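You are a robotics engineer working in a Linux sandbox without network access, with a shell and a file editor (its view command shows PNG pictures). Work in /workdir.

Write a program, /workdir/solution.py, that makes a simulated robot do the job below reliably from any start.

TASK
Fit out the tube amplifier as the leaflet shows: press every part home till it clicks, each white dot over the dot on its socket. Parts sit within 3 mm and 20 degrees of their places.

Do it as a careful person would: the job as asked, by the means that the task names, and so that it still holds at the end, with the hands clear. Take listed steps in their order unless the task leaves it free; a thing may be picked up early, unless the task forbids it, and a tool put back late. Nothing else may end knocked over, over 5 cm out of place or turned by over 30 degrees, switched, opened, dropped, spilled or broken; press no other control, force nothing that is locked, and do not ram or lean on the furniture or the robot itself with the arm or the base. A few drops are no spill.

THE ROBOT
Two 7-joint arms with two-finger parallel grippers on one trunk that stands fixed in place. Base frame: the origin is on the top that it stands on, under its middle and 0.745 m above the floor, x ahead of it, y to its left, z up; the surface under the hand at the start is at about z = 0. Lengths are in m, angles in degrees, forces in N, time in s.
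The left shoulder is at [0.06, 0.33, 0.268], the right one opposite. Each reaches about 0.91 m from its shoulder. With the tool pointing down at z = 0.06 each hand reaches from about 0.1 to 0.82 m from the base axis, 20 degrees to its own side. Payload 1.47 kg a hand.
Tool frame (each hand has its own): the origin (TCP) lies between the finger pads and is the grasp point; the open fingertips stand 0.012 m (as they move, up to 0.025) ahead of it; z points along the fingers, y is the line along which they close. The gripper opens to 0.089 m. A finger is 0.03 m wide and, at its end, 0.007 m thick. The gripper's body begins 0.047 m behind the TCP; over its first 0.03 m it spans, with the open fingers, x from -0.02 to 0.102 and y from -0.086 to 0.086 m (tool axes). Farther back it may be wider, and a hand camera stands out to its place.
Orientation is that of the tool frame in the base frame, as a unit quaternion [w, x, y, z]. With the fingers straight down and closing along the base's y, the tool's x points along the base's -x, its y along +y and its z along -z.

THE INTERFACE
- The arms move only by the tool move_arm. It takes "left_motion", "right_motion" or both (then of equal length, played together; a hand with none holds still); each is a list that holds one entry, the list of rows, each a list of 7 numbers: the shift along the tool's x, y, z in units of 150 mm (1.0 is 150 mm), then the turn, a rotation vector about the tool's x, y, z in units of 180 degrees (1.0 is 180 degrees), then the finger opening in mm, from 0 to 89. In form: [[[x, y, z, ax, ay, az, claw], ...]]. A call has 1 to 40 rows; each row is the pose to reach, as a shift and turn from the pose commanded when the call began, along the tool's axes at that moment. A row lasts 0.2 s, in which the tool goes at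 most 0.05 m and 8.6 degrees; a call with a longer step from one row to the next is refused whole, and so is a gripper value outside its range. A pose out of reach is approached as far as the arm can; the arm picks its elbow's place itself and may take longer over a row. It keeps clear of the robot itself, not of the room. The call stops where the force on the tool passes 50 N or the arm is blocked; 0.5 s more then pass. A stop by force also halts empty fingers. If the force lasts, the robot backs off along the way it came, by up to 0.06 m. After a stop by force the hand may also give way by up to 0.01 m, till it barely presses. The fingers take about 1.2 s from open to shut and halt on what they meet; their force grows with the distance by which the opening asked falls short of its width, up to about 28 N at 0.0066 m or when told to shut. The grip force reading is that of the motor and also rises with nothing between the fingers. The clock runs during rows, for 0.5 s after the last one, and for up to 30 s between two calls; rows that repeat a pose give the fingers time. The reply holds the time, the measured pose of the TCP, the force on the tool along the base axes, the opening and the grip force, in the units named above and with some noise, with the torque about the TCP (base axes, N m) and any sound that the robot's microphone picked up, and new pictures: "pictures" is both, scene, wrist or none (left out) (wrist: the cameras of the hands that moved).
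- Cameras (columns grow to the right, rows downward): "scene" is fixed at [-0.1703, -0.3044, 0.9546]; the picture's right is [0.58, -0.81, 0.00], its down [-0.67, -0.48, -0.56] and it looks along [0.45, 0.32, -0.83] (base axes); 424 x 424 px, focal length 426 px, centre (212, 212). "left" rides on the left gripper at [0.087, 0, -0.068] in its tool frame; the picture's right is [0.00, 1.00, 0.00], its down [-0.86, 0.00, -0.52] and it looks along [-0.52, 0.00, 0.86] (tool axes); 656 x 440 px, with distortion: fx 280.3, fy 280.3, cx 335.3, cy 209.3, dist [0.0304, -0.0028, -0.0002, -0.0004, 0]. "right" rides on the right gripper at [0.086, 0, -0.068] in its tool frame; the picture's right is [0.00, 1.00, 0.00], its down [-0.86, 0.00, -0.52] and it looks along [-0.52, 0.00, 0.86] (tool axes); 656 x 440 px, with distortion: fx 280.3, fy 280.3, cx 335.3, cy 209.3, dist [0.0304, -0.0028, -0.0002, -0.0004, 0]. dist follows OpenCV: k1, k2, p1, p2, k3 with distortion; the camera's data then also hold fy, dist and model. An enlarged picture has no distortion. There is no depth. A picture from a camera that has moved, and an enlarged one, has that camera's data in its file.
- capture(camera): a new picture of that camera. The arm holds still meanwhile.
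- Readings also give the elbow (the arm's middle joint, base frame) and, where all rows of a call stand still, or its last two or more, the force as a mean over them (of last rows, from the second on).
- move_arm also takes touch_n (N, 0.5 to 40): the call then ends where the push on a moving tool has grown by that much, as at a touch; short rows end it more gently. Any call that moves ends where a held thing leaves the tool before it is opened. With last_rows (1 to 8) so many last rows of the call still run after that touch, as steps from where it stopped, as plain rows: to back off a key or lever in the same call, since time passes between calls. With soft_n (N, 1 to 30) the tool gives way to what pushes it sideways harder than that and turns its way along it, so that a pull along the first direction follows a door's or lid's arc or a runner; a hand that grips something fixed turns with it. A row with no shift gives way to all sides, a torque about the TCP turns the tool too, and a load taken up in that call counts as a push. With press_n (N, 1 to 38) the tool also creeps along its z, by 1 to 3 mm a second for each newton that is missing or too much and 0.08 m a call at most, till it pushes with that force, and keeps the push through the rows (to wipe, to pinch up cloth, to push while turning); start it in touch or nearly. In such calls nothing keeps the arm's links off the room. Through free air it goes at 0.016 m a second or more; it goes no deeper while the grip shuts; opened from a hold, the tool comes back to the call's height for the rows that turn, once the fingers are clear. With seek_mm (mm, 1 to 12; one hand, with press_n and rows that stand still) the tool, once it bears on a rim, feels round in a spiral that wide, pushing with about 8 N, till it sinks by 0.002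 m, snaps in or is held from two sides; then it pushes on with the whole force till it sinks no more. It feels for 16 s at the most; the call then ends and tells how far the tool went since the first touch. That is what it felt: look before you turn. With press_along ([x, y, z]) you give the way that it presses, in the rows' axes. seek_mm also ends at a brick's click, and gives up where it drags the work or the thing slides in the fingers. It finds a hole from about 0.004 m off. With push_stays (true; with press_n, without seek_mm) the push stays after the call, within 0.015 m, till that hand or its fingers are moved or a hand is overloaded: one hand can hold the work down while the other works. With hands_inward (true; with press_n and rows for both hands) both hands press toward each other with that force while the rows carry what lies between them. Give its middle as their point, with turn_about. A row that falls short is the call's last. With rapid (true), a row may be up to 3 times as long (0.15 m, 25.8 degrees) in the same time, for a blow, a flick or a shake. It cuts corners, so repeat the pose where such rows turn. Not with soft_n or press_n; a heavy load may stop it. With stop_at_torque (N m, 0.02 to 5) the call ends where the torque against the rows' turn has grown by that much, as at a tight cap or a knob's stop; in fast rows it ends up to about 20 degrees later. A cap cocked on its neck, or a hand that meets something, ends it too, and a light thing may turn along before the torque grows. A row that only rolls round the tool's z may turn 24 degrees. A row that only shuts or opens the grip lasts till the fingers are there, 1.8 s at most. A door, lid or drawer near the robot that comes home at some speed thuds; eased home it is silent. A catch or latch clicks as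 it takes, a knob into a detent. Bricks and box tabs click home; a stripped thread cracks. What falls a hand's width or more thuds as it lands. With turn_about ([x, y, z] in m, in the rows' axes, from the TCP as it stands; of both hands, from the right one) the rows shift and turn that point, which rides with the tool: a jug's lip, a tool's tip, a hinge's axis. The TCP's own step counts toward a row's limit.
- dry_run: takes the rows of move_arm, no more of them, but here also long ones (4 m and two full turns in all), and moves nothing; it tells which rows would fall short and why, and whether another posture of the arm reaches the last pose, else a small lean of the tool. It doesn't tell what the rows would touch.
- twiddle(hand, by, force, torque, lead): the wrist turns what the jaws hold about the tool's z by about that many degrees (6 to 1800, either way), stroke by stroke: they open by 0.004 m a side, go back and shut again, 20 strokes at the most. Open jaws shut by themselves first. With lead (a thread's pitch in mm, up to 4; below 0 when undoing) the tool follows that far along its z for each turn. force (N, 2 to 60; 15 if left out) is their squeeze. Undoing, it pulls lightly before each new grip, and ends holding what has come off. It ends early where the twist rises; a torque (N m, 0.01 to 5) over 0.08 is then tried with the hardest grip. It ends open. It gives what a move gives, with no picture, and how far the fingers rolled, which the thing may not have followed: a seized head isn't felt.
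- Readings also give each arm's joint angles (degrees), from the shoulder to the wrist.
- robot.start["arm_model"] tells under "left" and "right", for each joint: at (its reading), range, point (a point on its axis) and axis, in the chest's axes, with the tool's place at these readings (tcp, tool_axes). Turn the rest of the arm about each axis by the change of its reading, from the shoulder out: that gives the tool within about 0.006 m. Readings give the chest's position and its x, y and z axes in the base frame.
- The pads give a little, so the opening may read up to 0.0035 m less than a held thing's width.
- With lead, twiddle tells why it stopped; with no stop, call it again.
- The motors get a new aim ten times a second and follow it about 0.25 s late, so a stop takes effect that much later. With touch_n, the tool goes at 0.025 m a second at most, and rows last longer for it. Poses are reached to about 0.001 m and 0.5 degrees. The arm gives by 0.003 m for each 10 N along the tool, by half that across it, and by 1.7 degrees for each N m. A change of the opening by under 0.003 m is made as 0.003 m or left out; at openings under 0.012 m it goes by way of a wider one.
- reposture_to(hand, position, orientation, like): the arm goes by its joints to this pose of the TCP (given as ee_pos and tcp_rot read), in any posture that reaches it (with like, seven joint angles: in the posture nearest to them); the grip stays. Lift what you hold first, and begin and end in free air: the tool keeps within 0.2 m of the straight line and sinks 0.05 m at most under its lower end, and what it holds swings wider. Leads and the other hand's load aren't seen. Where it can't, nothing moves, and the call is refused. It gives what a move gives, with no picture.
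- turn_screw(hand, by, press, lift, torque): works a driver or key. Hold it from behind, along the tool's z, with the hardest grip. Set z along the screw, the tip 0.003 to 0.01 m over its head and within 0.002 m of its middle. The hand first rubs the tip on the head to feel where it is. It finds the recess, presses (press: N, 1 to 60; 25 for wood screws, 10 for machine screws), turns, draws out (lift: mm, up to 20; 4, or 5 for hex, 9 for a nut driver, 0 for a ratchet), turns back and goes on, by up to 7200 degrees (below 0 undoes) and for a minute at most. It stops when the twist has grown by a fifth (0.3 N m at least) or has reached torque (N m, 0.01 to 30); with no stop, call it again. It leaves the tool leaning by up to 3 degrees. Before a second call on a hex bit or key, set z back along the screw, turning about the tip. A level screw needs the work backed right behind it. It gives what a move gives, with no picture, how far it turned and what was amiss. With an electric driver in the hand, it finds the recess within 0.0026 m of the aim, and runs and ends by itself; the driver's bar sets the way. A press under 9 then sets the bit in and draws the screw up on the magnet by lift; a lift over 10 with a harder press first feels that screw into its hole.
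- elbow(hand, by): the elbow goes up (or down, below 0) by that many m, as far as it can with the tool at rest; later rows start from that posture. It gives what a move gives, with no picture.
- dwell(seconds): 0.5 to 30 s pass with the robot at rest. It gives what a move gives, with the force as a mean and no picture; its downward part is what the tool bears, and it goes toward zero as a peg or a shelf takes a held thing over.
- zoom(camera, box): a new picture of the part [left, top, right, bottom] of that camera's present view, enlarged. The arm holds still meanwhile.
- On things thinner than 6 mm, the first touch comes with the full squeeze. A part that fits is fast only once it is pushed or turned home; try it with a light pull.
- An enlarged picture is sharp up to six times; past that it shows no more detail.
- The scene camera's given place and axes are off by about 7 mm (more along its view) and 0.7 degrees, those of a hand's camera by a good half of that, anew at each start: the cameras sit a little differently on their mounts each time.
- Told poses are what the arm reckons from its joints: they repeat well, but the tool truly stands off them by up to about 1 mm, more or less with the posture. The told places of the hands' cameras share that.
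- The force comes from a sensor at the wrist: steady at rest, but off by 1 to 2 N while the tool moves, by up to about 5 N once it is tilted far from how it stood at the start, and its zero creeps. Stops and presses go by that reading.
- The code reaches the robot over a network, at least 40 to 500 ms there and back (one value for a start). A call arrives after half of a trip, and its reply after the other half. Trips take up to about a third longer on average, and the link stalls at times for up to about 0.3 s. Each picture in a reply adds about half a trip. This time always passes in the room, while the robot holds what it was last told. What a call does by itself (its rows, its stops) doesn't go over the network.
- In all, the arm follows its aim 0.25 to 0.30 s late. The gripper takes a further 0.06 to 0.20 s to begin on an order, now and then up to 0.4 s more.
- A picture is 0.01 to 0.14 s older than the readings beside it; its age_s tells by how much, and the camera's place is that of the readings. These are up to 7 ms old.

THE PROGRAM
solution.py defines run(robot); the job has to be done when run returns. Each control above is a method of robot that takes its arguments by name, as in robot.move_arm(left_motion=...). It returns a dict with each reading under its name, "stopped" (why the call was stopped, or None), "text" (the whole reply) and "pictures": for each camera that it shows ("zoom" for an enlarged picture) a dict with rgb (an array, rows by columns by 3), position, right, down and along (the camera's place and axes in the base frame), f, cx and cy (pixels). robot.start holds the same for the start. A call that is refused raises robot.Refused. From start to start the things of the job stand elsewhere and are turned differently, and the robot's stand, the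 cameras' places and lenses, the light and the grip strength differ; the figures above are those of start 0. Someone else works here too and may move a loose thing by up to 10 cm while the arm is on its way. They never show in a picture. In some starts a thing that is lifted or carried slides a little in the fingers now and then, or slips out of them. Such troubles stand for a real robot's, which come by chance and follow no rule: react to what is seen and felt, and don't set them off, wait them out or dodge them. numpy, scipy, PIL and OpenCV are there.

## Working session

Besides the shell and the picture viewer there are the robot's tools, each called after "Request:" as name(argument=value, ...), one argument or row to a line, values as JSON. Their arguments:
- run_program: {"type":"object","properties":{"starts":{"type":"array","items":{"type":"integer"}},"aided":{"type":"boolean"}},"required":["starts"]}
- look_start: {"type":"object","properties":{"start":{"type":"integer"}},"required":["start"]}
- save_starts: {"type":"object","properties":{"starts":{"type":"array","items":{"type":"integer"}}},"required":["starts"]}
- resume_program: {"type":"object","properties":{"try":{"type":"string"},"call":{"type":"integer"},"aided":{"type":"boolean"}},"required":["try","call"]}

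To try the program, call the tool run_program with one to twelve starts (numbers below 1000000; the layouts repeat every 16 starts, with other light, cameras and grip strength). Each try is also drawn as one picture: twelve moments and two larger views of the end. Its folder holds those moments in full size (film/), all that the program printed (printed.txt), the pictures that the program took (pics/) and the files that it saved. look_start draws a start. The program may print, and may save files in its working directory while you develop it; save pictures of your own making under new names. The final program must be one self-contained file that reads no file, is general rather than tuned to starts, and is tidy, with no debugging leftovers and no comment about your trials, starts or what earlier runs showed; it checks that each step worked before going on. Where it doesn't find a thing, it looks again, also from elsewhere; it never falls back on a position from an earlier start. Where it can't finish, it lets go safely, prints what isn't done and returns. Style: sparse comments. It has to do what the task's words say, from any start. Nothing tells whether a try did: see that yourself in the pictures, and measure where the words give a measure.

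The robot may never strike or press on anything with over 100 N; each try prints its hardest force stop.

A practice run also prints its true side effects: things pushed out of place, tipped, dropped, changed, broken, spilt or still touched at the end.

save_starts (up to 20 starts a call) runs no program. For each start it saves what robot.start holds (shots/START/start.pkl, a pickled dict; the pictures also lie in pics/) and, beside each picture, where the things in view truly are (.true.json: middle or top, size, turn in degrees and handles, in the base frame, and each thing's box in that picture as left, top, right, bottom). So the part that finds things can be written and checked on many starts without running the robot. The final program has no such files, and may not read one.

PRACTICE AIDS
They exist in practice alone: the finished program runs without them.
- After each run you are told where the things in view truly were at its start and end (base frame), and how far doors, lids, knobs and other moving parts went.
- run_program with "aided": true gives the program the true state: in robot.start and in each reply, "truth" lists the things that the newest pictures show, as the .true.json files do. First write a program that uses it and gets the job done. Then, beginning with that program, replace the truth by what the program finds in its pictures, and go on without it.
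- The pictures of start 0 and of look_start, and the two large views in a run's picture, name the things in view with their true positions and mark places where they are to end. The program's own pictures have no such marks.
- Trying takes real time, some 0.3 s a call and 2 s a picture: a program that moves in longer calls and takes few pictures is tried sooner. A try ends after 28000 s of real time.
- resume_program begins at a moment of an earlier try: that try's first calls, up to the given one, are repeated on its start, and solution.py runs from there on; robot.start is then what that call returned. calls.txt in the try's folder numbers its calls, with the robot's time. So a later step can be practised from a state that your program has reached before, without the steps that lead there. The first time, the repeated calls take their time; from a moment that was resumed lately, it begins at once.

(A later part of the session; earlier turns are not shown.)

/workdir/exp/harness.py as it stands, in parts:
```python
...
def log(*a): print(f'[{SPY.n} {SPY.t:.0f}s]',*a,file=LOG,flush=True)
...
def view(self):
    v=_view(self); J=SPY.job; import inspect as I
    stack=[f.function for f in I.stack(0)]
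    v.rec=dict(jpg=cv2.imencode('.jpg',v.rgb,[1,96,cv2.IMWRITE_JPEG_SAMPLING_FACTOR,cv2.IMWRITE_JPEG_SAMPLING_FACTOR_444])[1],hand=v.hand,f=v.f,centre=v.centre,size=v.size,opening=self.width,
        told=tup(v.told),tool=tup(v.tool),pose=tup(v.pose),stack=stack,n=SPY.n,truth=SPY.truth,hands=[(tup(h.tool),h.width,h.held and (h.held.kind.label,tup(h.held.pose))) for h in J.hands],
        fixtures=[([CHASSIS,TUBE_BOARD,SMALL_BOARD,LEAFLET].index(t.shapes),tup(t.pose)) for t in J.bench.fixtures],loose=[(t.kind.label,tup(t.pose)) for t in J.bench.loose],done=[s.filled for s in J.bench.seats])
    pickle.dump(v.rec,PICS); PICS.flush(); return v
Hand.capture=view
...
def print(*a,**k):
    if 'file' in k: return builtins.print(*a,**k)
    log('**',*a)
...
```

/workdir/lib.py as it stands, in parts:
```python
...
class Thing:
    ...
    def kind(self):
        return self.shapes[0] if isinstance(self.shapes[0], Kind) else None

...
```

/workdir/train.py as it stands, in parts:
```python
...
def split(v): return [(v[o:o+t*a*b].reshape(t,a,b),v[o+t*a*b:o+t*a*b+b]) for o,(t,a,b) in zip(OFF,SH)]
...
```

```bash
cd /workdir; cat lg.sh; cat runs/030_*/log.txt | grep -E '\*\*|STOPPED|REFUSED|Error' | sed 's/^\[[^]]*\] *//' | cut -c1-90 | sed -E 's/(left|right) hand/H/' | sort | uniq -c | sort -rn | head -50; for d in runs/030_*; do echo $d $(grep -c Setback $d/log.txt) $(grep -c '] survey' $d/log.txt) $(grep heard $d/log.txt | sed 's/.*heard: //' | sort | uniq -c | tr '\n' ' '); done
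```

```text
#!/bin/bash
# lg.sh run pattern
sed -E 's/np\.(float64|int64)\(([^)]*)\)/\2/g; s/ +/ /g' runs/$1/log.txt | grep -E "${2:-.}" | cut -c1-${3:-200}
     29 ** Setback: the knob does not go into its socket
     16     try: r=f(self,*a,**k)
     12 REFUSED reposture_to it found no way there; nothing moved [0.15777829195228832, -0.5083855
     11 ** Setback: the shield does not go into its socket
      9 ** Setback: the power tube does not show clearly in the fingers
      9 ** Setback: the power tube does not go into its socket
      7 ** Setback: no loose power tube is in sight
      6 ** Setback: the small tube does not show clearly in the fingers
      6 ** Setback: the rectifier tube does not show clearly in the fingers
      6 ** Setback: the fingers did not close on the knob as they should
      6     return self.arrive(self.robot.move_arm(**{self.name + "_motion": [rows]}, **options), 
      5 ** Setback: the small tube does not go into its socket
      5 ** Setback: the fingers did not close on the small tube as they should
      5 ** Setback: no loose shield is in sight
      4 ** Setback: the power tube has moved
      4 ** Setback: the fingers met something beside the small tube
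      3 ** Setback: the small tube sits askew in the fingers
      3 ** Setback: the rectifier tube does not go into its socket
      3 ** Setback: the capacitor sits askew in the fingers
      3 ** Setback: the H touched the small tube too soon
      2 REFUSED reposture_to it found no way there; nothing moved [0.19790060186393255, -0.4043317
      2 REFUSED reposture_to it found no way there; nothing moved [0.19778128936820413, -0.3847326
      2 REFUSED reposture_to it found no way there; nothing moved [0.19698555740853674, -0.3862955
      2 REFUSED reposture_to it found no way there; nothing moved [0.19198852246573617, -0.3929582
      2 REFUSED reposture_to it found no way there; nothing moved [0.16401758707472402, 0.51365155
      2 ** Setback: the small tube is not where it was
      2 ** Setback: the shield sits askew in the fingers
      2 ** Setback: the shield is not where it was
      2 ** Setback: the power tube is not where it was
      2 ** Setback: the knob is not in its socket
      2 ** Setback: the knob did not click
      2 ** Setback: the fingers met something beside the power tube
      2 ** Setback: the capacitor has moved
      2 ** Setback: no loose small tube is in sight
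      2 ** Setback: no loose capacitor is in sight
      1 STOPPED stopped in row 7 (H): the held thing left the tool; the commanded pose is 
      1 STOPPED stopped in row 1 (H): the force on the tool passed its limit at 51 N (the 
      1 STOPPED stopped in row 1 (H): the force on the tool passed its limit at 50 N (the 
      1 STOPPED stopped in row 1 (H): the force on the tool passed its limit at 50 N (the
      1 STOPPED stopped in row 1 (H): the arm was blocked; the commanded pose is now the m
      1 STOPPED stopped in row 1 (H): the arm was blocked; the commanded pose is now the 
      1 STOPPED stopped (H): the held thing left the tool; the commanded pose is now the 
      1 REFUSED reposture_to it found no way there; nothing moved [0.34350244395402185, 0.56781941
      1 REFUSED reposture_to it found no way there; nothing moved [0.34337044395402183, -0.5680434
      1 REFUSED reposture_to it found no way there; nothing moved [0.21457193041473005, -0.3757128
      1 REFUSED reposture_to it found no way there; nothing moved [0.20898082280683283, 0.26187639
      1 REFUSED reposture_to it found no way there; nothing moved [0.20778122749751143, 0.25524734
      1 REFUSED reposture_to it found no way there; nothing moved [0.20709269735408142, 0.40410326
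      1 REFUSED reposture_to it found no way there; nothing moved [0.1982196077486564, -0.42175737
      1 ** Setback: there is no room to grip the capacitor
runs/030_start80 11 2 17 snap
runs/030_start81 17 1 2 pop 15 snap
runs/030_start82 6 2 17 snap
runs/030_start83 4 1 1 pop 12 snap
runs/030_start84 22 3 3 pop 15 snap 1 thud
runs/030_start85 2 1 2 pop 17 snap
runs/030_start87 5 1 2 pop 17 snap
runs/030_start88 27 13 2 pop 12 snap
runs/030_start89 16 2 3 pop 15 snap
runs/030_start90 15 1 3 pop 15 snap
runs/030_start93 14 2 17 snap
runs/030_start94 14 4 1 pop 17 snap 1 thud
```

```bash
cd /workdir; ./lg.sh 030_start81 . 150 | awk '/fetch knob/{p=1} p' | grep -v -E 'recheck|take ' | head -120
```

```text
[946 1572s] fetch knob
[962 1601s] grip right crown cost 0.0 lean 0 w 24.6 open 41 F [ 1.5 -0.3 -0.1]
[962 1601s] before true-est [-0.1 -0.5 0.5] tilt 0 0 yaw 169.0 54
[963 1602s] width 24.3 force [ 1.8 -0.3 0. ]
[964 1604s] press_home right
[969 1614s] seat right (-0.055, -0.082) try 1 tool x -166 chassis -91 lean 0.2
[969 1614s] hover true-est [ 0.2 -0. -0.6] tilt 0 0 yaw -65.0 179
[976 1623s] bear 60.3:-0 58.6:-0 58.1:2 58.1:6 58.1:10/5 58.1:14/8
[977 1624s] pushed FAIL False [ 1.2 -1. -0.7]
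[977 1624s] home true-est [-0. -0.7 13. ] tilt 1 0 yaw -65.0 -91
[977 1624s] ** Setback: the knob does not go into its socket
[978 1626s] set_down right
[987 1646s] fetch knob
[1001 1667s] grip right crown cost 0.0 lean 0 w 24.6 open 41 F [ 1. -0.6 -0.1]
[1001 1667s] before true-est [-0.4 -0. 0.5] tilt 0 0 yaw -168.0 -28
[1002 1668s] width 24.0 force [ 1.2 -1.1 0.2]
[1003 1671s] press_home right
[1008 1682s] seat right (0, -0.082) try 1 tool x -175 chassis -91 lean 0.1
[1008 1682s] hover true-est [-0.1 -0.1 2.4] tilt 0 0 yaw 27.0 169
[1015 1690s] bear 60.3:0 58.5:0 56.2:0 56.3:4 56.5:8/4 56.6:12/6
[1016 1692s] pushed FAIL False [ 1.2 -0.7 -0.7]
[1016 1692s] home true-est [ 0.2 -1. 14. ] tilt 0 0 yaw 28.0 -91
[1016 1692s] ** Setback: the knob does not go into its socket
[1017 1694s] set_down right
[1026 1714s] fetch knob
[1040 1736s] grip right crown cost 0.0 lean 0 w 24.6 open 41 F [ 1.1 -0.7 -0.3]
[1040 1736s] before true-est [-0.1 -0.2 0.5] tilt 0 0 yaw -179.0 -30
[1041 1738s] width 25.0 force [ 1. -1. 0.1]
[1042 1740s] press_home right
[1046 1747s] seat right (0.055, -0.082) try 1 tool x 174 chassis -91 lean 0.0
[1046 1747s] hover true-est [ 0.4 0.3 -0. ] tilt 0 0 yaw -49.0 99
[1052 1755s] bear 60.7:-0 58.9:0 58.9:4 58.8:7 58.7:13/5
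[1053 1756s] pushed FAIL False [ 1.2 -0.9 -0.5]
[1053 1756s] home true-est [ 0.4 -0.3 14. ] tilt 0 0 yaw -49.0 -91
[1053 1756s] ** Setback: the knob does not go into its socket
[1054 1758s] set_down right
[1061 1773s] fetch knob
[1075 1795s] grip right crown cost 0.0 lean 0 w 24.6 open 41 F [ 0.8 -0.8 -0.4]
[1075 1795s] before true-est [ 0.3 -0.4 0.5] tilt 0 0 yaw -44.0 88
[1076 1797s] width 24.0 force [ 0.7 -0.6 -0.1]
[1077 1799s] press_home right
[1082 1810s] seat right (-0.055, -0.082) try 2 tool x -141 chassis -91 lean 0.1
[1082 1810s] hover true-est [ 0.5 -0.1 0.2] tilt 0 0 yaw 148.0 -81
[1089 1818s] bear 60.6:-0 58.8:0 58.8:4 58.8:7/3 58.4:10/6 58.1:12/5~1.0
[1098 1828s] bear 60.5:1 59.1:1~1.0 58.3:3 58.0:6 58.0:10/4 58.0:14/6
[1107 1837s] bear 61.0:0 59.2:1 59.2:3 59.2:7 59.2:10 59.2:14/4
[1115 1845s] bear 61.2:0 59.7:2 59.6:6/4 59.7:10/4 59.6:13/7
[1123 1853s] bear 60.9:-0 59.9:2 59.9:6 59.9:10/5 59.9:13/5
[1140 1870s] heard: snap
[1140 1870s] bear 60.7:-0 59.4:1 59.2:4~1.1 58.2:4/3~1.7 57.8:6/5~1.9 57.9:8/8~2.1 56.1:9/4~1.7 54.2:9/4~4.3 53.5:15/4~3.6 53.5:22/11~3.6 46.4:9/4 46.
[1141 1871s] pushed None True [ 2.7 1.4 -0.6]
[1141 1871s] home true-est [ 0. -0.9 0. ] tilt 0 0 yaw 152.0 -91
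[1143 1874s] fetch knob
[1159 1902s] grip right crown cost 0.0 lean 0 w 24.6 open 41 F [ 1.3 -0.9 -0.7]
[1159 1902s] before true-est [-0.2 -0.1 0.5] tilt 0 0 yaw -67.0 -47
[1160 1904s] width 24.3 force [ 1.4 -1. -0.5]
[1161 1906s] press_home right
[1166 1917s] seat right (0, -0.082) try 2 tool x 179 chassis -91 lean 0.0
[1166 1917s] hover true-est [ 0.2 -0.7 -0.2] tilt 0 0 yaw 104.0 119
[1173 1926s] bear 61.0:-0 59.1:-0 58.0:3 58.0:6 58.0:11/5 57.8:15/8
[1182 1935s] bear 60.1:-0 59.1:-0 59.0:4 59.1:8/4 58.0:10/3~1.2 57.8:12~1.0
[1190 1943s] bear 60.3:1~1.1 58.5:1 58.5:5 58.5:9/4 58.5:13/6
[1198 1951s] bear 60.5:-0 59.8:3 59.7:6 59.7:10/5 59.7:15/7
[1205 1958s] bear 61.2:-0 59.8:2 59.8:8/4 59.8:11/7
[1213 1967s] bear 60.5:0 59.3:2 59.3:5 59.0:9~1.1 58.6:12/5~1.4
[1233 1990s] STOPPED stopped in row 1 (right hand): the arm was blocked; the commanded pose is now the measured one
[1233 1990s] bear 61.1:0 58.8:0 57.5:2/3 56.8:4~1.2 54.5:2/6~1.2 53.4:2/7~1.3 52.7:4/9~1.2 52.6:6/9~1.4 52.5:8/11~1.3 52.5:10/14~1.2 52.4:13/16~1.1 52
[1234 1991s] pushed None False [ 1.5 3.6 -1.2]
[1234 1991s] home true-est [ 1.4 -0.7 5. ] tilt 9 0 yaw 107.0 -91
[1238 1996s] caught True
[1240 1999s] thumb right ('knob', (0, -0.082))
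[1252 2014s] heard: snap
[1252 2014s] bear 54.7:-0 52.6:0 50.6:-0 49.1:1 49.0:6 48.9:7 48.8:10 48.6:13 47.9:14
[1253 2015s] thumbed None True
[1253 2015s] home true-est [ 0.4 -0.7 0. ] tilt 0 0 yaw 108.0 -91
[1253 2015s] fetch knob
[1271 2050s] grip right shift cost 3.8 lean 23 w 24.6 open 41 F [ 0.7 -1.5 -0.8]
[1271 2050s] before true-est [ 15.2 420.5 43.9] tilt 0 35 yaw 108.0 88
[1272 2052s] width 25.3 force [ 1. -1.4 -0.2]
[1273 2054s] set_down right
[1280 2068s] fetch knob
[1294 2093s] grip left crown cost 0.0 lean 0 w 24.6 open 41 F [-0.2 0. -0.7]
[1294 2093s] before true-est [-122.8 376.7 38.5] tilt 0 0 yaw 108.0 -147
[1295 2095s] width 24.3 force [ 0.1 -0.1 -0.4]
[1296 2097s] press_home left
[1300 2104s] seat left (0.055, -0.082) try 2 tool x 175 chassis -91 lean 0.1
[1300 2104s] hover true-est [ 1. 52.6 -31.8] tilt 0 0 yaw 108.0 129
[1306 2111s] bear 60.5:-0 58.8:-0 58.8:6/4 58.8:10/6 57.9:13/6
[1314 2119s] bear 60.6:-0 58.8:1 58.8:6 58.8:10/4 57.8:12/4
[1323 2129s] bear 60.6:0 58.2:-0 57.3:1/3 57.2:6 57.2:11 55.7:12~1.6
[1330 2136s] bear 60.1:-0 59.4:4 59.4:7 59.4:12/3
[1338 2145s] bear 60.6:-0~1.1 59.9:3 59.8:7 59.8:11 59.8:15
[1345 2152s] bear 60.6:-0 59.4:3 59.2:7 59.2:12/4
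[1353 2161s] bear 60.9:0 58.5:0 56.9:2 56.9:6/4 56.8:11/6
[1354 2162s] pushed FAIL False [-0.3 0. -0.6]
[1354 2162s] home true-est [-1.6 55.3 0. ] tilt 0 0 yaw 108.0 -91
[1354 2162s] ** Setback: the knob does not go into its socket
[1355 2164s] set_down left
[1362 2177s] fetch knob
[1376 2198s] grip left crown cost 0.0 lean 0 w 24.6 open 41 F [-0.6 0.1 -0.4]
[1376 2198s] before true-est [-115.4 199.2 38.5] tilt 0 0 yaw 108.0 171
[1377 2200s] width 25.0 force [-0.6 0.3 -0.1]
[1378 2202s] press_home left
[1382 2208s] seat left (0.055, -0.082) try 3 tool x 179 chassis -91 lean 0.1
[1382 2208s] hover true-est [ 0. 54.1 -31.3] tilt 0 0 yaw 108.0 89
[1387 2215s] bear 60.2:0 59.4:3 59.4:9/4 58.9:12/5
[1405 2233s] bear 60.7:0 59.4:2 59.3:6 59.1:11/5 57.3:12/4~1.4 56.9:14/6~1.6 53.2:8/6 53.2:14/6 53.1:18/10 53.1:24/11 52.6:28/14 51.2:28/14 51.1:34/15
[1406 2234s] pushed None False [-4.7 -0.7 1.1]
[1406 2234s] home true-est [-1.6 55.5 0. ] tilt 0 0 yaw 108.0 -91
[1410 2239s] caught True
[1412 2242s] thumb left ('knob', (0.055, -0.082))
[1426 2258s] bear 59.1:4~1.1 58.9:8~1.3 58.9:12~1.2 58.8:12~1.1 58.9:16~1.7 58.8:20/4~1.5 58.6:24/8 58.5:29/9 58.5:33/11 58.5:38/8~1.0 58.6:42/8~1.4
[1427 2260s] thumbed None False
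[1427 2260s] home true-est [-1.6 55.5 0. ] tilt 0 0 yaw 108.0 -91
[1427 2260s] draw_out left ('knob', (0.055, -0.082)) 
[1429 2264s] grip left crown cost 0.0 lean 0 w 25.0 open 41 F [-0.3 0.1 0. ]
[1429 2264s] before true-est [-1.6 55.5 0. ] tilt 0 0 yaw 108.0 -91
[1430 2266s] width 23.7 force [-0.2 0.4 0. ]
[1431 2268s] ** Setback: the knob did not click
[1432 2271s] press_home left
```

```bash
cd /workdir; cat > pushes.py <<'E'
import sys,re,glob
pat=sys.argv[2] if len(sys.argv)>2 else '.'; W=int(sys.argv[3]) if len(sys.argv)>3 else 90
for d in sorted(glob.glob('runs/'+sys.argv[1])):
    L=[re.sub(r' +',' ',l.strip()) for l in open(d+'/log.txt')]; kind=''
    for i,l in enumerate(L):
        m=re.search(r'\] fetch (\w+)',l)
        if m: kind=m[1]
        if '] seat ' in l:
            j=next((j for j in range(i,len(L)) if 'pushed' in L[j]),None)
            if not j or not re.search(pat,kind): continue
            B=[x.split('bear ')[1] for x in L[i:j] if ' bear ' in x]; f=lambda s:(re.findall(r'\[[-\d. ]*\] tilt \d+',s) or [''])[0]
            s=re.search(r'seat (\w)\w* (\(.*\)) try (\d)',l); res='SNAP' if 'True' in L[j] else 'fail' if 'FAIL' in L[j] else 'in'
            print(d[-2:],l.split()[0][1:],kind[:3],s[1],s[2].replace(' ',''),s[3],res,'hov',f(L[i+1]),'end',f(L[j+1]),len(B),'|',B[-1][:W] if B else '')
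E
python3 pushes.py '030*' 'knob|pilot' 100 | grep -v '^81'
```

```text
80 992 kno l (0,-0.082) 1 fail hov [-0.2 -0. 0.5] tilt 0 end [-0.1 0.7 13. ] tilt 2 1 | 60.6:-0 58.5:-0 57.9:3 57.8:7/3 57.6:14/8
80 1027 kno l (-0.055,-0.082) 1 SNAP hov [-0.1 -0.3 -0.2] tilt 0 end [ 0.8 -0.6 0. ] tilt 0 1 | 60.8:0 58.5:0 56.7:0 54.3:-0 52.6:-0 50.7:0 49.3:2 49.2:5 49.2:9 49.1:14/4 49.1:18/4 48.5:21/6 47.4:
80 1068 kno l (0,-0.082) 2 SNAP hov [ 0. -0.6 0. ] tilt 0 end [ 0.7 -1.4 0. ] tilt 0 1 | 60.5:0 58.2:-0 56.8:1 54.2:0 52.4:1 50.7:0 49.3:3/4 49.2:8/3 49.3:13 49.3:18/4 49.2:20/4 48.1:21/3 4
80 1132 kno r (0.055,-0.082) 1 fail hov [-0.4 1.7 0.4] tilt 0 end [ 0. 1.5 13. ] tilt 0 1 | 60.7:0 58.6:0 58.4:4 58.3:4 58.2:8/3 58.1:11/5 58.1:13/5
80 1172 kno r (0.055,-0.082) 2 in hov [ 0.2 0.5 -0.7] tilt 0 end [0.6 1.5 1. ] tilt 1 1 | 61.4:0~1.0 59.1:0 56.9:-0 55.8:1/3 54.3:1 53.4:2/5 51.1:1/4 49.6:2/4 49.5:4/5 49.5:7/3 49.5:10/4 49.
80 1267 pil r (0.11,-0.085) 1 fail hov  end  1 | 59.2:0 56.4:-0~1.3 55.3:-0 54.9:3 54.9:6 54.7:9/5 54.6:10/3 54.5:12Traceback (most recent call last):
  File "/workdir/pushes.py", line 13, in <module>
    print(d[-2:],l.split()[0][1:],kind[:3],s[1],s[2].replace(' ',''),s[3],res,'hov',f(L[i+1]),'end',f(L[j+1]),len(B),'|',B[-1][:W] if B else '')
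                                                                                                      ~^^^^^
IndexError: list index out of range
```

```bash
cd /workdir; sed -i "s/f(L\[j+1\])/f(''.join(L[j+1:j+2]))/" pushes.py; sed -i 's/^    pickle.dump(v.rec/    pickle.dump(v.rec/' exp/harness.py; python3 pushes.py '030*' 'knob|pilot' 75 | grep -v '^8[01]' | sed 's/ tilt / t/g'
```

```text
82 1001 kno l (0,-0.082) 1 in hov [ 0.2 -0.1 5.8] t0 end [0.8 0.7 5. ] t12 1 | 60.2:1 57.9:0 56.0:0 54.9:1 53.1:2 52.8:5 52.8:10/5 52.8:14/7 52.8:19/9 52.
82 1058 kno l (-0.055,-0.082) 1 fail hov [-0.5 0.4 -0. ] t0 end [-0.6 -0.2 13. ] t0 1 | 60.8:0 58.7:0 57.9:3 57.9:8/4 57.8:12/6
82 1093 kno l (0.055,-0.082) 1 fail hov [0.4 0.2 0.2] t0 end [ 0.5 0.5 14. ] t2 1 | 60.9:-0 58.8:-0 58.4:3 58.5:7 58.5:9/4 58.1:16/5
82 1129 kno l (-0.055,-0.082) 2 in hov [-0. 0.1 0.3] t0 end [-0.5 2.2 1. ] t2 3 | 60.6:0 58.7:-0 57.3:2 57.4:7/3 57.2:8/5 56.3:10/3 55.4:11~1.4 53.2:9/7 53.2
82 1231 kno r (0.055,-0.082) 2 SNAP hov [ 0.4 54.9 -31.6] t0 end [-0.8 56. 0. ] t0 5 | 59.9:0 58.7:0 57.8:4 56.0:2/5~1.2 54.8:2/6~1.2 53.5:3/8 51.8:4/9~1.5 50.4:3
82 1305 pil r (0.11,-0.085) 1 in hov  end  1 | 59.1:0 57.0:-0 55.0:-0 53.0:0~1.1 50.7:-0 49.4:0 48.6:3 48.6:8/4 48.6:13/6 
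84 1056 kno l (-0.055,-0.082) 1 fail hov [-0.2 -0.6 0.4] t0 end [-1.2 0.3 14. ] t8 1 | 60.9:-0 59.5:1 59.3:8/3 58.6:10 58.1:12~1.2
84 1093 kno l (-0.055,-0.082) 2 SNAP hov [-0.4 -0.4 0.5] t0 end [-0.1 1.5 0. ] t1 4 | 60.7:0 58.4:0 57.5:1 57.2:5 57.2:9/5 52.9:2/6 51.2:3/7 50.0:4/11 48.9:7/8 4
84 1237 kno r (0,-0.082) 2 fail hov [0.6 1.5 3.6] t87 end [ 3.2 -4.9 19. ] t87 7 | 60.6:0 59.5:2 59.4:6/4 59.4:10/5 59.4:14/8
84 1346 kno r (0,-0.082) 3 fail hov [ 1.7 -0.7 3.7] t87 end [ 2.2 -2.9 19. ] t83 7 | 60.6:0 59.9:2 59.9:6/3 59.9:10/5 59.8:13/5
84 1433 kno r (0,-0.082) 4 fail hov [0.9 0.7 3.6] t88 end [ 2.8 -0.9 20. ] t74 7 | 60.9:-0 60.4:3 60.1:4 60.1:7 60.1:10 60.1:12~1.1
84 1524 kno r (0,-0.082) 5 fail hov [ 1.3 1.7 -0.1] t105 end [ 1.9 -0.9 19. ] t92 4 | 63.3:4 63.2:7/4 62.9:9/3~1.3 62.8:9~1.5 62.7:12~1.4
84 1595 kno r (0.055,-0.082) 1 fail hov [1.4 1.8 3.7] t87 end [ 1.9 2.2 19. ] t94 1 | 61.2:-0 59.6:2 59.6:6/3 59.4:9 59.1:10/3~1.1 58.9:12~1.3
84 1635 kno r (0,-0.082) 6 fail hov [ 1.2 -0.4 3.4] t87 end [ 1.8 -6.8 19. ] t93 7 | 60.8:-0 59.3:1 59.3:3 59.3:8 59.3:10 59.3:14/4
85 837 kno r (0.055,-0.082) 1 SNAP hov [-0.3 -0.4 -0.4] t0 end [-0.5 -0.4 0. ] t0 1 | 60.6:-0 58.5:0 56.4:-0 54.3:-0 51.9:-0 50.4:-0 49.4:2 49.3:6 49.3:10/3 49.2
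85 873 kno r (-0.055,-0.082) 1 SNAP hov [-1.1 -0.8 -0.2] t0 end [0.8 0.3 0. ] t0 1 | 60.5:0 58.8:1 58.0:3 56.3:1/4~1.1 54.0:2/3 52.3:2/4 50.5:2/6~1.0 49.5:3/6 4
85 917 kno l (0,-0.082) 1 fail hov [ 2.2 52.6 -31.6] t0 end [ -3.8 -54.9 0. ] t0 1 | 60.5:0 59.9:3 59.8:8/3 59.8:11
85 951 kno l (0,-0.082) 2 fail hov [ 0.9 53.5 -31.7] t0 end [ 0.4 54.9 0. ] t0 7 | 61.0:0 58.7:-0 58.3:4 58.2:8/4 58.3:13/5
85 1036 kno l (0,-0.082) 3 SNAP hov [ 1.1 53.2 -30.9] t0 end [ 0.2 55. 0. ] t0 4 | 59.5:0 58.1:1 56.5:-0/4 54.7:2/4 52.8:3/7 51.7:5/9 50.5:8/13 50.5:11/15 50.
85 1100 pil l (0.11,-0.085) 1 SNAP hov  end  1 | 60.8:3 59.4:5/4~1.2 56.6:2/4 55.0:1/4 53.4:2/5 52.2:5 51.8:10~1.2 51.8:12~1
87 912 kno l (0,-0.082) 1 SNAP hov [-0.3 -0.6 -0.4] t0 end [-0.7 -0.8 0. ] t0 1 | 60.1:0 58.6:1 57.9:4 57.7:7 54.0:2/5 52.7:3/7 50.3:3/7 49.2:4/8 49.1:6/10 4
87 954 kno l (-0.055,-0.082) 1 fail hov [ 0.3 -0.7 0.2] t0 end [ 0.7 0.4 13. ] t2 1 | 60.3:-0 59.0:3 58.6:5 58.3:12/5
87 988 kno l (0.055,-0.082) 1 SNAP hov [-1.6 -0.9 -0. ] t0 end [-1.2 -1. 0. ] t0 1 | 60.5:0 58.1:0 57.7:1 55.2:0 53.4:1/3 51.9:1/3 49.7:1/4 49.2:4/3 49.3:10 49.
87 1047 kno r (-0.055,-0.082) 2 SNAP hov [ 3.9 -51.7 -31.3] t0 end [ 1.5 -51.6 0. ] t0 3 | 60.2:0 58.0:0 56.2:0 53.9:0 53.6:1 51.1:1/3 49.8:1/3 48.9:6 48.8:9 48.8:12 
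89 863 kno l (0,-0.082) 1 fail hov [-0.9 -0.2 -0.6] t0 end [-0.8 0.9 13. ] t5 1 | 60.8:-0 58.6:0 58.7:6 58.5:9/4 57.8:14/5~1.0
89 898 kno l (0.055,-0.082) 1 fail hov [-1.3 0.2 0. ] t0 end [-1.1 0.4 14. ] t4 1 | 60.1:-0 58.0:0 58.1:5/4 58.1:10/4 57.9:12/4~1.0
89 933 kno l (-0.055,-0.082) 1 SNAP hov [-0.8 -0.2 -0. ] t0 end [-1.9 0. 0. ] t0 1 | 59.6:-0 58.6:-0 56.0:0 53.5:-1 52.3:0 50.0:-0 49.1:6/5 49.0:10/7 48.9:16/10
89 969 kno l (0.055,-0.082) 2 in hov [-1.4 -0.4 -0.3] t0 end [ 1.1 -0.7 7. ] t27 2 | 60.0:0 59.1:-0 58.7:6/4 58.4:9/4 57.6:10/3 56.9:15~1.3 53.8:8/3 53.5:12/5 5
89 1077 kno l (0,-0.082) 2 fail hov [-1.7 -0.5 -6.6] t88 end [-1.5 -1.8 19. ] t90 0 | 
89 1142 kno r (0,-0.082) 3 in hov [-1.5 -0.2 3.2] t88 end [-13.3 -0.7 5. ] t90 5 | 60.3:0 58.8:2 58.8:7 58.7:10/4 56.8:10 56.8:14/4~1.2 56.8:15 56.8:18~1.0 56
89 1231 kno r (0,-0.082) 4 in hov [-17.7 -1.1 -0.2] t90 end [-18.1 -1.6 0. ] t90 1 | 60.0:-0 57.6:0 56.7:0 54.0:0 52.0:-0 49.9:-0 48.7:1 48.6:3 48.6:8 48.5:12/4
89 1300 kno l (0,-0.082) 5 fail hov [-0.9 0.3 4. ] t87 end [-0.7 -1. 19. ] t93 7 | 60.0:-0 58.8:0 58.8:5 58.8:10/3 58.7:14/4
89 1436 kno r (0,-0.082) 6 fail hov [-0. 0.4 3.4] t87 end [ 1. -3. 18.] t89 7 | 60.5:0 59.4:3 59.4:6 59.4:10/3 59.4:13/5
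89 1519 kno r (0,-0.082) 7 fail hov [ 1.4 -0.6 3.2] t87 end [ 0.6 -1. 19. ] t88 7 | 60.5:0 59.4:0 59.4:4 59.4:8/4 59.4:12/6
90 1053 kno l (0,-0.082) 1 fail hov [-0.5 0.4 1.4] t0 end [-0.1 0.7 14. ] t0 1 | 60.5:-0 58.6:0 57.8:3 57.8:9/4 57.8:13/6
90 1088 kno l (-0.055,-0.082) 1 fail hov [0.6 0.1 0.7] t0 end [ 0.3 -0.4 15. ] t0 1 | 60.4:-0 59.2:-0 59.1:5 59.0:11/5 58.9:15/6
90 1123 kno l (0.055,-0.082) 1 fail hov [ 0.7 -0.5 0.4] t0 end [ 0.5 0.3 14. ] t0 1 | 60.7:-0 58.8:1 58.7:5 58.7:9/4 58.7:14/7
90 1158 kno l (0,-0.082) 2 in hov [ 0.2 -0.1 0.3] t0 end [-1.1 1.6 1. ] t0 4 | 61.1:0 58.9:0 57.5:2 55.7:1/3 53.8:1/5 51.8:2/5 50.7:2/6 49.4:3/6 49.4:6/6 
90 1267 kno r (0.055,-0.082) 2 fail hov [ 0.6 -0.2 0.5] t0 end [ 1.2 -2.4 13. ] t13 7 | 60.8:-0 58.5:0 57.8:2 57.7:7 56.5:8/4~1.4 56.5:13/7~1.3
90 1347 kno r (-0.055,-0.082) 2 fail hov [ 0.3 -0.3 2.5] t0 end [ 2. -2.6 16. ] t0 7 | 60.0:0 58.8:0 57.8:3 57.8:7 57.8:11/3
93 1052 kno l (0,-0.082) 1 SNAP hov [-0.4 -0.3 0.5] t0 end [0.8 0.1 0. ] t0 1 | 60.4:0~1.0 58.2:0 56.7:0 55.3:0/4 53.3:1/4 52.3:1/4 50.5:1/4 49.4:4/4 49.3:
93 1092 kno l (-0.055,-0.082) 1 in hov [ 0.2 0.9 -0.1] t0 end [-0.1 0.4 1. ] t1 1 | 60.2:-0 59.1:0 58.3:3~1.1 55.7:1/4~1.2 54.4:2/4~1.5 52.4:2/5~1.2 51.2:3/6~1
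93 1156 kno l (0.055,-0.082) 1 SNAP hov [ 55.6 -6.9 -31.3] t0 end [56. -4.4 0. ] t0 1 | 60.9:0 58.6:0 56.3:0 55.0:1 53.5:1/3 51.2:1/4 50.0:1/5 49.1:6 49.1:8 49.0:1
93 1257 pil r (0.11,-0.085) 1 in hov  end  1 | 58.9:-0 57.9:0 55.5:0 52.9:0 51.0:0 49.3:1 49.2:4 49.2:6 49.1:10 49.1:12 49
94 1293 kno l (-0.055,-0.082) 1 SNAP hov [-0.1 -0. 0.6] t0 end [ 0.7 -0.8 0. ] t0 1 | 61.0:0 58.2:0 56.9:0 55.1:0 53.4:1 51.5:1 49.6:1/4 48.6:4 48.6:7 48.5:12 48
94 1337 kno l (0.055,-0.082) 1 in hov [-109.2 -4.5 -31.4] t0 end [-108.7 -5.1 0. ] t0 1 | 60.5:-0 58.6:-0 56.9:-0 56.2:1 54.4:1/4 52.4:2/4 51.3:2/5 49.8:1/7 49.5:5/5
94 1402 kno l (0,-0.082) 1 SNAP hov [ 0. 0.8 -0.1] t0 end [ 1.4 -0.9 0. ] t0 1 | 60.3:-0 59.5:2 58.6:3 55.7:1~1.2 54.0:2/4~1.2 53.9:2/5~1.3 51.4:2/6~1.3 50.
94 1444 pil r (0.11,-0.085) 1 SNAP hov  end  1 | 59.2:0 57.2:0 55.2:1 53.3:-0/3 52.1:1/3 50.0:1/3 49.3:4 49.2:7/3 49.1:11/3 
```

```bash
cd /workdir; python3 pushes.py '030*' 'rect|power|capa|small|shield' 70 | grep -v ' SNAP ' | sed 's/ tilt / t/g'; python3 pushes.py '030*' . 70 | awk '{print $3,$7}' | sort | uniq -c | tr '\n' ';'
```

```text
80 135 pow l (-0.108,0.008) 1 fail hov [ 0.5 0.3 -3.5] t0 end [ 0.2 -0.1 5.5] t1 1 | 56.1:0 55.0:-0 52.8:0 51.0:1 51.0:4 50.9:7/3 50.9:12/4
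80 304 pow l (0.108,0.008) 1 fail hov [ 0.7 0. -3.5] t0 end [ 0.5 -0.7 5.5] t0 1 | 56.9:0 54.6:-0 52.4:-0 51.3:0 51.2:4 51.2:8~1.0 51.2:12
80 785 shi l (-0.055,-0.04) 1 in hov [ 0.4 0.2 -0.8] t1 end [1. 0.1 0.5] t1 1 | 57.0:0 56.0:3 53.6:1 50.8:1 49.7:1 47.4:1 47.3:6 47.2:12 47.2:12 47.1:
80 926 shi r (0.055,-0.04) 1 in hov [-0.4 0.5 1. ] t0 end [0.5 1.3 0.5] t0 1 | 56.5:0 54.3:0 52.0:0 50.7:-0 49.1:0 46.8:1 44.9:1 44.9:4 44.9:6 44.8:1
81 81 rec r (0,0.008) 1 fail hov [ 2.1 0.4 -8.9] t3 end [ 1. -0.1 14. ] t3 0 | 
81 208 pow r (0.056,0.008) 1 fail hov [-0.1 0.2 -3.4] t0 end [-0.7 -0.2 4.5] t1 1 | 56.3:-0 55.2:-0 53.5:0/3 53.3:5/4 53.4:6/4 53.3:10/5 53.0:12/6
81 296 pow r (-0.056,0.008) 1 fail hov [ 0.9 0.6 -3. ] t2 end [0.4 0.2 4.5] t2 1 | 56.3:0 55.1:0 52.2:-0 50.8:1 50.7:4 50.4:7/3 50.3:11/5 50.3:12/5
82 129 pow l (-0.108,0.008) 1 fail hov [ 0.4 0.1 -6.4] t1 end [ 0.7 -0. 4.5] t0 1 | 56.9:0 54.9:0 53.9:2 53.8:6 53.5:11 53.5:14
82 674 sma r (0.055,-0.04) 1 fail hov [ 0.2 -0.1 -2.4] t2 end [ 0.5 -1.1 10. ] t1 1 | 58.1:4 57.4:8/4 57.3:11/5 57.4:16/8
82 800 shi l (-0.055,-0.04) 1 in hov [-0.2 -0.3 1.7] t1 end [0.4 0.6 0.5] t1 1 | 56.2:-0 54.2:0 52.6:-0 50.2:-0 48.4:1 46.5:-0 45.4:1 45.3:6 45.2:9/4 4
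82 933 shi l (0.055,-0.04) 1 in hov [0.5 0.2 1.2] t0 end [-0. -0.2 0.5] t0 1 | 56.4:-0 54.8:0 52.6:-0 50.8:0 48.5:0 46.1:0 45.3:1 45.2:4 45.1:7 45.1:
83 804 shi r (0,-0.04) 1 in hov [-0.2 0.4 0.1] t1 end [-0.6 0.9 0.5] t1 1 | 56.6:-0 55.6:2 55.5:6 50.6:-0 49.1:0 46.8:0 46.6:3 46.5:6 46.5:9 46.4:
84 402 pow r (0.108,0.008) 1 fail hov [ 0.6 -0.1 -2.9] t1 end [ 0.9 0.1 11.5] t1 1 | 56.1:-0 56.0:4 56.0:8/6 56.0:11/7
84 864 shi l (-0.055,-0.04) 1 fail hov [ 0.1 -0.7 0.3] t1 end [-0. -0.1 13.5] t1 1 | 56.1:0 55.2:1 55.1:6/4 55.1:10/5 54.8:13/4~1.1
84 994 shi l (-0.055,-0.04) 2 in hov [-0. -0.5 -1.5] t2 end [ 0.5 -0.9 1.5] t2 1 | 56.4:-0 54.1:-1 53.0:-0 51.1:-0 48.8:0 47.7:4 47.5:7 47.3:12/4
85 771 shi r (-0.055,-0.04) 1 in hov [0.5 0.2 1.2] t0 end [0.3 0. 0.5] t0 1 | 56.1:0~1.0 54.4:1 52.7:0 50.4:0 48.2:0 46.2:0 45.8:3 45.5:5 45.5:8 45.
87 663 sma r (0.055,-0.04) 1 in hov [ 0.4 0.6 -0.3] t1 end [0.9 0.4 0. ] t0 1 | 56.2:-0 54.8:0 52.3:-0 50.7:0 49.8:3 49.7:7 49.5:10 49.4:14 48.4:19/6
87 731 shi l (0,-0.04) 1 in hov [-0.3 -0.5 2.4] t1 end [ 0.3 -0.7 0.5] t1 1 | 56.5:0 54.2:0 53.2:1 50.8:0 48.2:0 47.2:0 44.6:0 44.0:3 43.9:6 43.8:10
88 121 rec r (0,0.008) 1 fail hov [-0.1 0.3 1.6] t0 end [ 0.6 0.9 11. ] t0 1 | 56.9:0 54.7:0 52.7:0 51.6:3 51.6:8/5 51.5:13/8
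88 951 sma r (0.055,-0.04) 1 fail hov [-0.3 0.1 -1. ] t0 end [ 0.1 -0. 9. ] t0 1 | 56.2:0 55.4:3 55.2:7/4 54.9:10/7 54.5:14/9
88 1069 shi l (-0.055,-0.04) 1 fail hov [-0.6 -0.2 1.3] t1 end [ 0.1 -0.5 13.5] t1 1 | 56.9:0 54.6:-0 54.2:3 53.8:8/3 53.7:9~1.3 53.3:12~1.0
88 1091 shi l (0,-0.04) 1 fail hov [-0.6 -0.6 1.1] t1 end [-0.2 -0.7 13.5] t2 1 | 56.8:-0 55.0:1 54.0:3 54.0:9 54.0:12
88 1170 shi l (0,-0.04) 2 fail hov [-0.1 -0.5 -0.7] t180 end [53.2 -2.5 -0.5] t0 0 | 
88 1203 shi l (0,-0.04) 3 fail hov [-0.6 -0.3 0.8] t180 end [54. -2.4 -0.5] t0 0 | 
88 1236 shi l (0,-0.04) 4 fail hov [-0.4 -1. 0.1] t179 end [53.1 -2.6 -0.5] t0 0 | 
88 1269 shi l (0,-0.04) 5 fail hov [-0.4 -0.2 0.7] t179 end [53.2 -2.7 -0.5] t0 0 | 
88 1302 shi l (0,-0.04) 6 fail hov [-0.3 0.1 0.4] t180 end [53.5 -2.7 -0.5] t0 0 | 
88 1335 shi l (0,-0.04) 7 fail hov [-0.4 -0.2 0. ] t180 end [53.2 -2.7 -0.5] t0 0 | 
89 533 sma l (-0.055,-0.04) 1 fail hov [ 0.4 -0.5 1.7] t0 end [-0.3 0.6 9. ] t2 1 | 56.2:-0 54.4:0 52.3:0 51.9:4 51.9:8/5 51.9:14/7
89 608 sma r (0.055,-0.04) 1 fail hov [-0.7 0.6 1. ] t2 end [-0.4 0.2 9. ] t1 1 | 56.1:0 54.7:1 54.5:3 53.7:6~1.1 53.7:10/5~1.1 53.7:13/6
90 316 pow r (-0.056,0.008) 1 fail hov [-0.7 -0.7 -4.3] t0 end [-0.5 -0.7 4.5] t0 1 | 56.1:0 54.8:-0 53.0:0 52.2:2 52.1:6 52.0:10 51.6:13~1.1
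90 714 sma l (-0.055,-0.04) 1 fail hov [-0.8 0.3 1.7] t1 end [-0.6 0. 9. ] t1 1 | 56.5:-0 54.1:-0 52.7:-0 52.7:6 52.6:11/5 52.8:15/7
90 840 shi l (-0.055,-0.04) 1 fail hov [ 0.2 -0.1 0.3] t0 end [-0.9 -0.1 13.5] t0 1 | 55.9:0 55.4:3 55.3:6~1.1 55.3:11/3~1.2
90 860 shi l (0.055,-0.04) 1 in hov [ 0.3 -0.2 -0.5] t1 end [0.1 0. 1.5] t3 1 | 57.0:0 55.9:1 55.7:5 51.2:0~1.2 48.7:0 46.9:0 46.9:3
90 933 shi r (0,-0.04) 1 in hov [-0.4 0.4 -1.8] t0 end [ 0.2 -0.7 0.5] t1 1 | 56.6:0 54.4:0 52.3:0 50.5:-0 48.9:0 47.8:3 47.8:7/3 47.7:12/5 47.6:15/
93 143 pow l (-0.108,0.008) 1 fail hov [ 0.1 0.4 -4.7] t0 end [-0.1 0.6 4.5] t1 1 | 56.9:0 54.0:0 53.1:0 52.2:3 52.1:6 52.1:9 52.0:12/3
93 172 pow l (-0.056,0.008) 1 fail hov [ 0.5 0.4 -4.2] t2 end [-0.3 0.8 4.5] t1 1 | 56.4:-0 53.8:-0 52.4:0 51.4:1 51.2:6 51.2:8/3 51.2:12/3
93 864 shi l (-0.055,-0.04) 1 in hov [ 0.1 -0.1 1. ] t0 end [-0.4 -0.1 0.5] t1 1 | 56.9:0 54.6:0 52.4:0 50.8:0 48.8:0 46.6:0 45.4:3 45.3:7 45.3:11 45.2:1
93 946 shi l (0,-0.04) 1 fail hov [0.7 1.1 2.9] t3 end [ 1.4 2.5 52.5] t2 0 | 
94 234 rec r (0,0.008) 1 fail hov [-1.9 -4.5 2.3] t4 end [-2.6 -4.4 14. ] t4 1 | 57.1:0 54.3:0 54.1:2~1.3 54.0:6 54.0:10 54.0:13
94 1084 shi l (0.055,-0.04) 1 in hov [0.7 0.9 1.1] t1 end [0.3 0.1 1.5] t1 1 | 56.6:0 55.0:0 53.6:1 51.3:1 49.5:1/3 47.3:0/3 45.9:1/3 45.5:4/3 45.5:8
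     24 cap SNAP;     16 kno SNAP;     29 kno fail;     12 kno in;      3 pil SNAP;      1 pil fail;      2 pil in;     47 pow SNAP;      9 pow fail;     12 rec SNAP;      3 rec fail;     22 shi SNAP;     11 shi fail;     12 shi in;     35 sma SNAP;      5 sma fail;      1 sma in;
```

```bash
cd /workdir; for s in 81 83 84 85 87 94; do echo == $s; ./lg.sh 030_start$s . 130 | grep -B3 -A1 -E 'heard:.*(pop|thud)' | grep -v -E '^--|hover|seat ' | cut -c1-150; done | head -90; cat runs/030_start85/printed.txt | head -5; grep -h -o -E 'heard[^"]*' runs/030_start85/calls.txt | sort | uniq -c
```

```text
== 81
[829 1370s] recheck [(0.98, 300, 4.5)]
[833 1378s] heard: pop
[834 1379s] heard: snap
[876 1453s] recheck [(0.96, 264, 1.8)]
[881 1462s] heard: pop
[882 1463s] heard: snap
== 83
[744 1133s] press_home left
[761 1155s] heard: pop
[762 1156s] heard: snap
== 84
[881 1230s] press_home left
[896 1249s] heard: pop
[897 1250s] heard: snap
[990 1381s] press_home left
[1002 1396s] heard: pop
[1003 1397s] heard: snap
[1003 1397s] bear 56.4:-0 54.1:-1 53.0:-0 51.1:-0 48.8:0 47.7:4 47.5:7 47.3:12/4
[1004 1398s] heard: pop
[1004 1398s] pushed None False [-0.5 0.6 2.5]
[1173 1635s] before true-est [ 0.5 -0.4 0.5] tilt 0 0 yaw 174.0 -48
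[1174 1637s] width 24.8 force [0. 0.8 0.3]
[1175 1638s] press_home right
[1178 1645s] heard: thud
[1178 1645s] STOPPED stopped (right hand): the held thing left the tool; the commanded pose is now the measured one
== 85
[660 1032s] recheck [(0.94, 324, 2.7)]
[672 1048s] heard: pop
[673 1048s] heard: snap
[711 1114s] press_home left
[726 1135s] heard: pop
[729 1138s] heard: snap
== 87
[673 1042s] heard: snap
[673 1042s] bear 56.2:-0 54.8:0 52.3:-0 50.7:0 49.8:3 49.7:7 49.5:10 49.4:14 48.4:19/6
[674 1043s] heard: pop
[674 1043s] pushed None False [2.1 1.7 0.2]
[810 1248s] recheck [(0.96, 331, 3.1)]
[828 1268s] heard: pop
[828 1268s] bear 57.0:0 54.9:-0 53.2:0 52.2:3 52.0:5 47.6:0 45.4:0 43.0:0 42.9:4 42.8:6 42.7:9 43.0:13 42.6:15~1.1 41.8:18 41.8:19
== 94
[350 495s] before true-est [-0.3 -0.9 1. ] tilt 91 91 yaw -1.0 171
[351 497s] width 32.0 force [0.1 0. 0.9]
[352 498s] pass_over left
[353 501s] heard: thud
[353 501s] STOPPED stopped in row 7 (left hand): the held thing left the tool; the commanded pose is now the measured one
[1171 1619s] recheck [(0.98, 151, 2.5)]
[1189 1637s] heard: pop
[1189 1637s] bear 57.0:0 54.6:0 52.4:0 51.1:1 49.1:1 47.6:1 45.7:1/4 45.4:5 45.3:9 45.3:12 45.2:15 45.2:18 45.1:21 45.0:25 45.0:25
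cpu 78 t 1677 MB 240 clicked xxxxxxxxxxxxxxxxx
```

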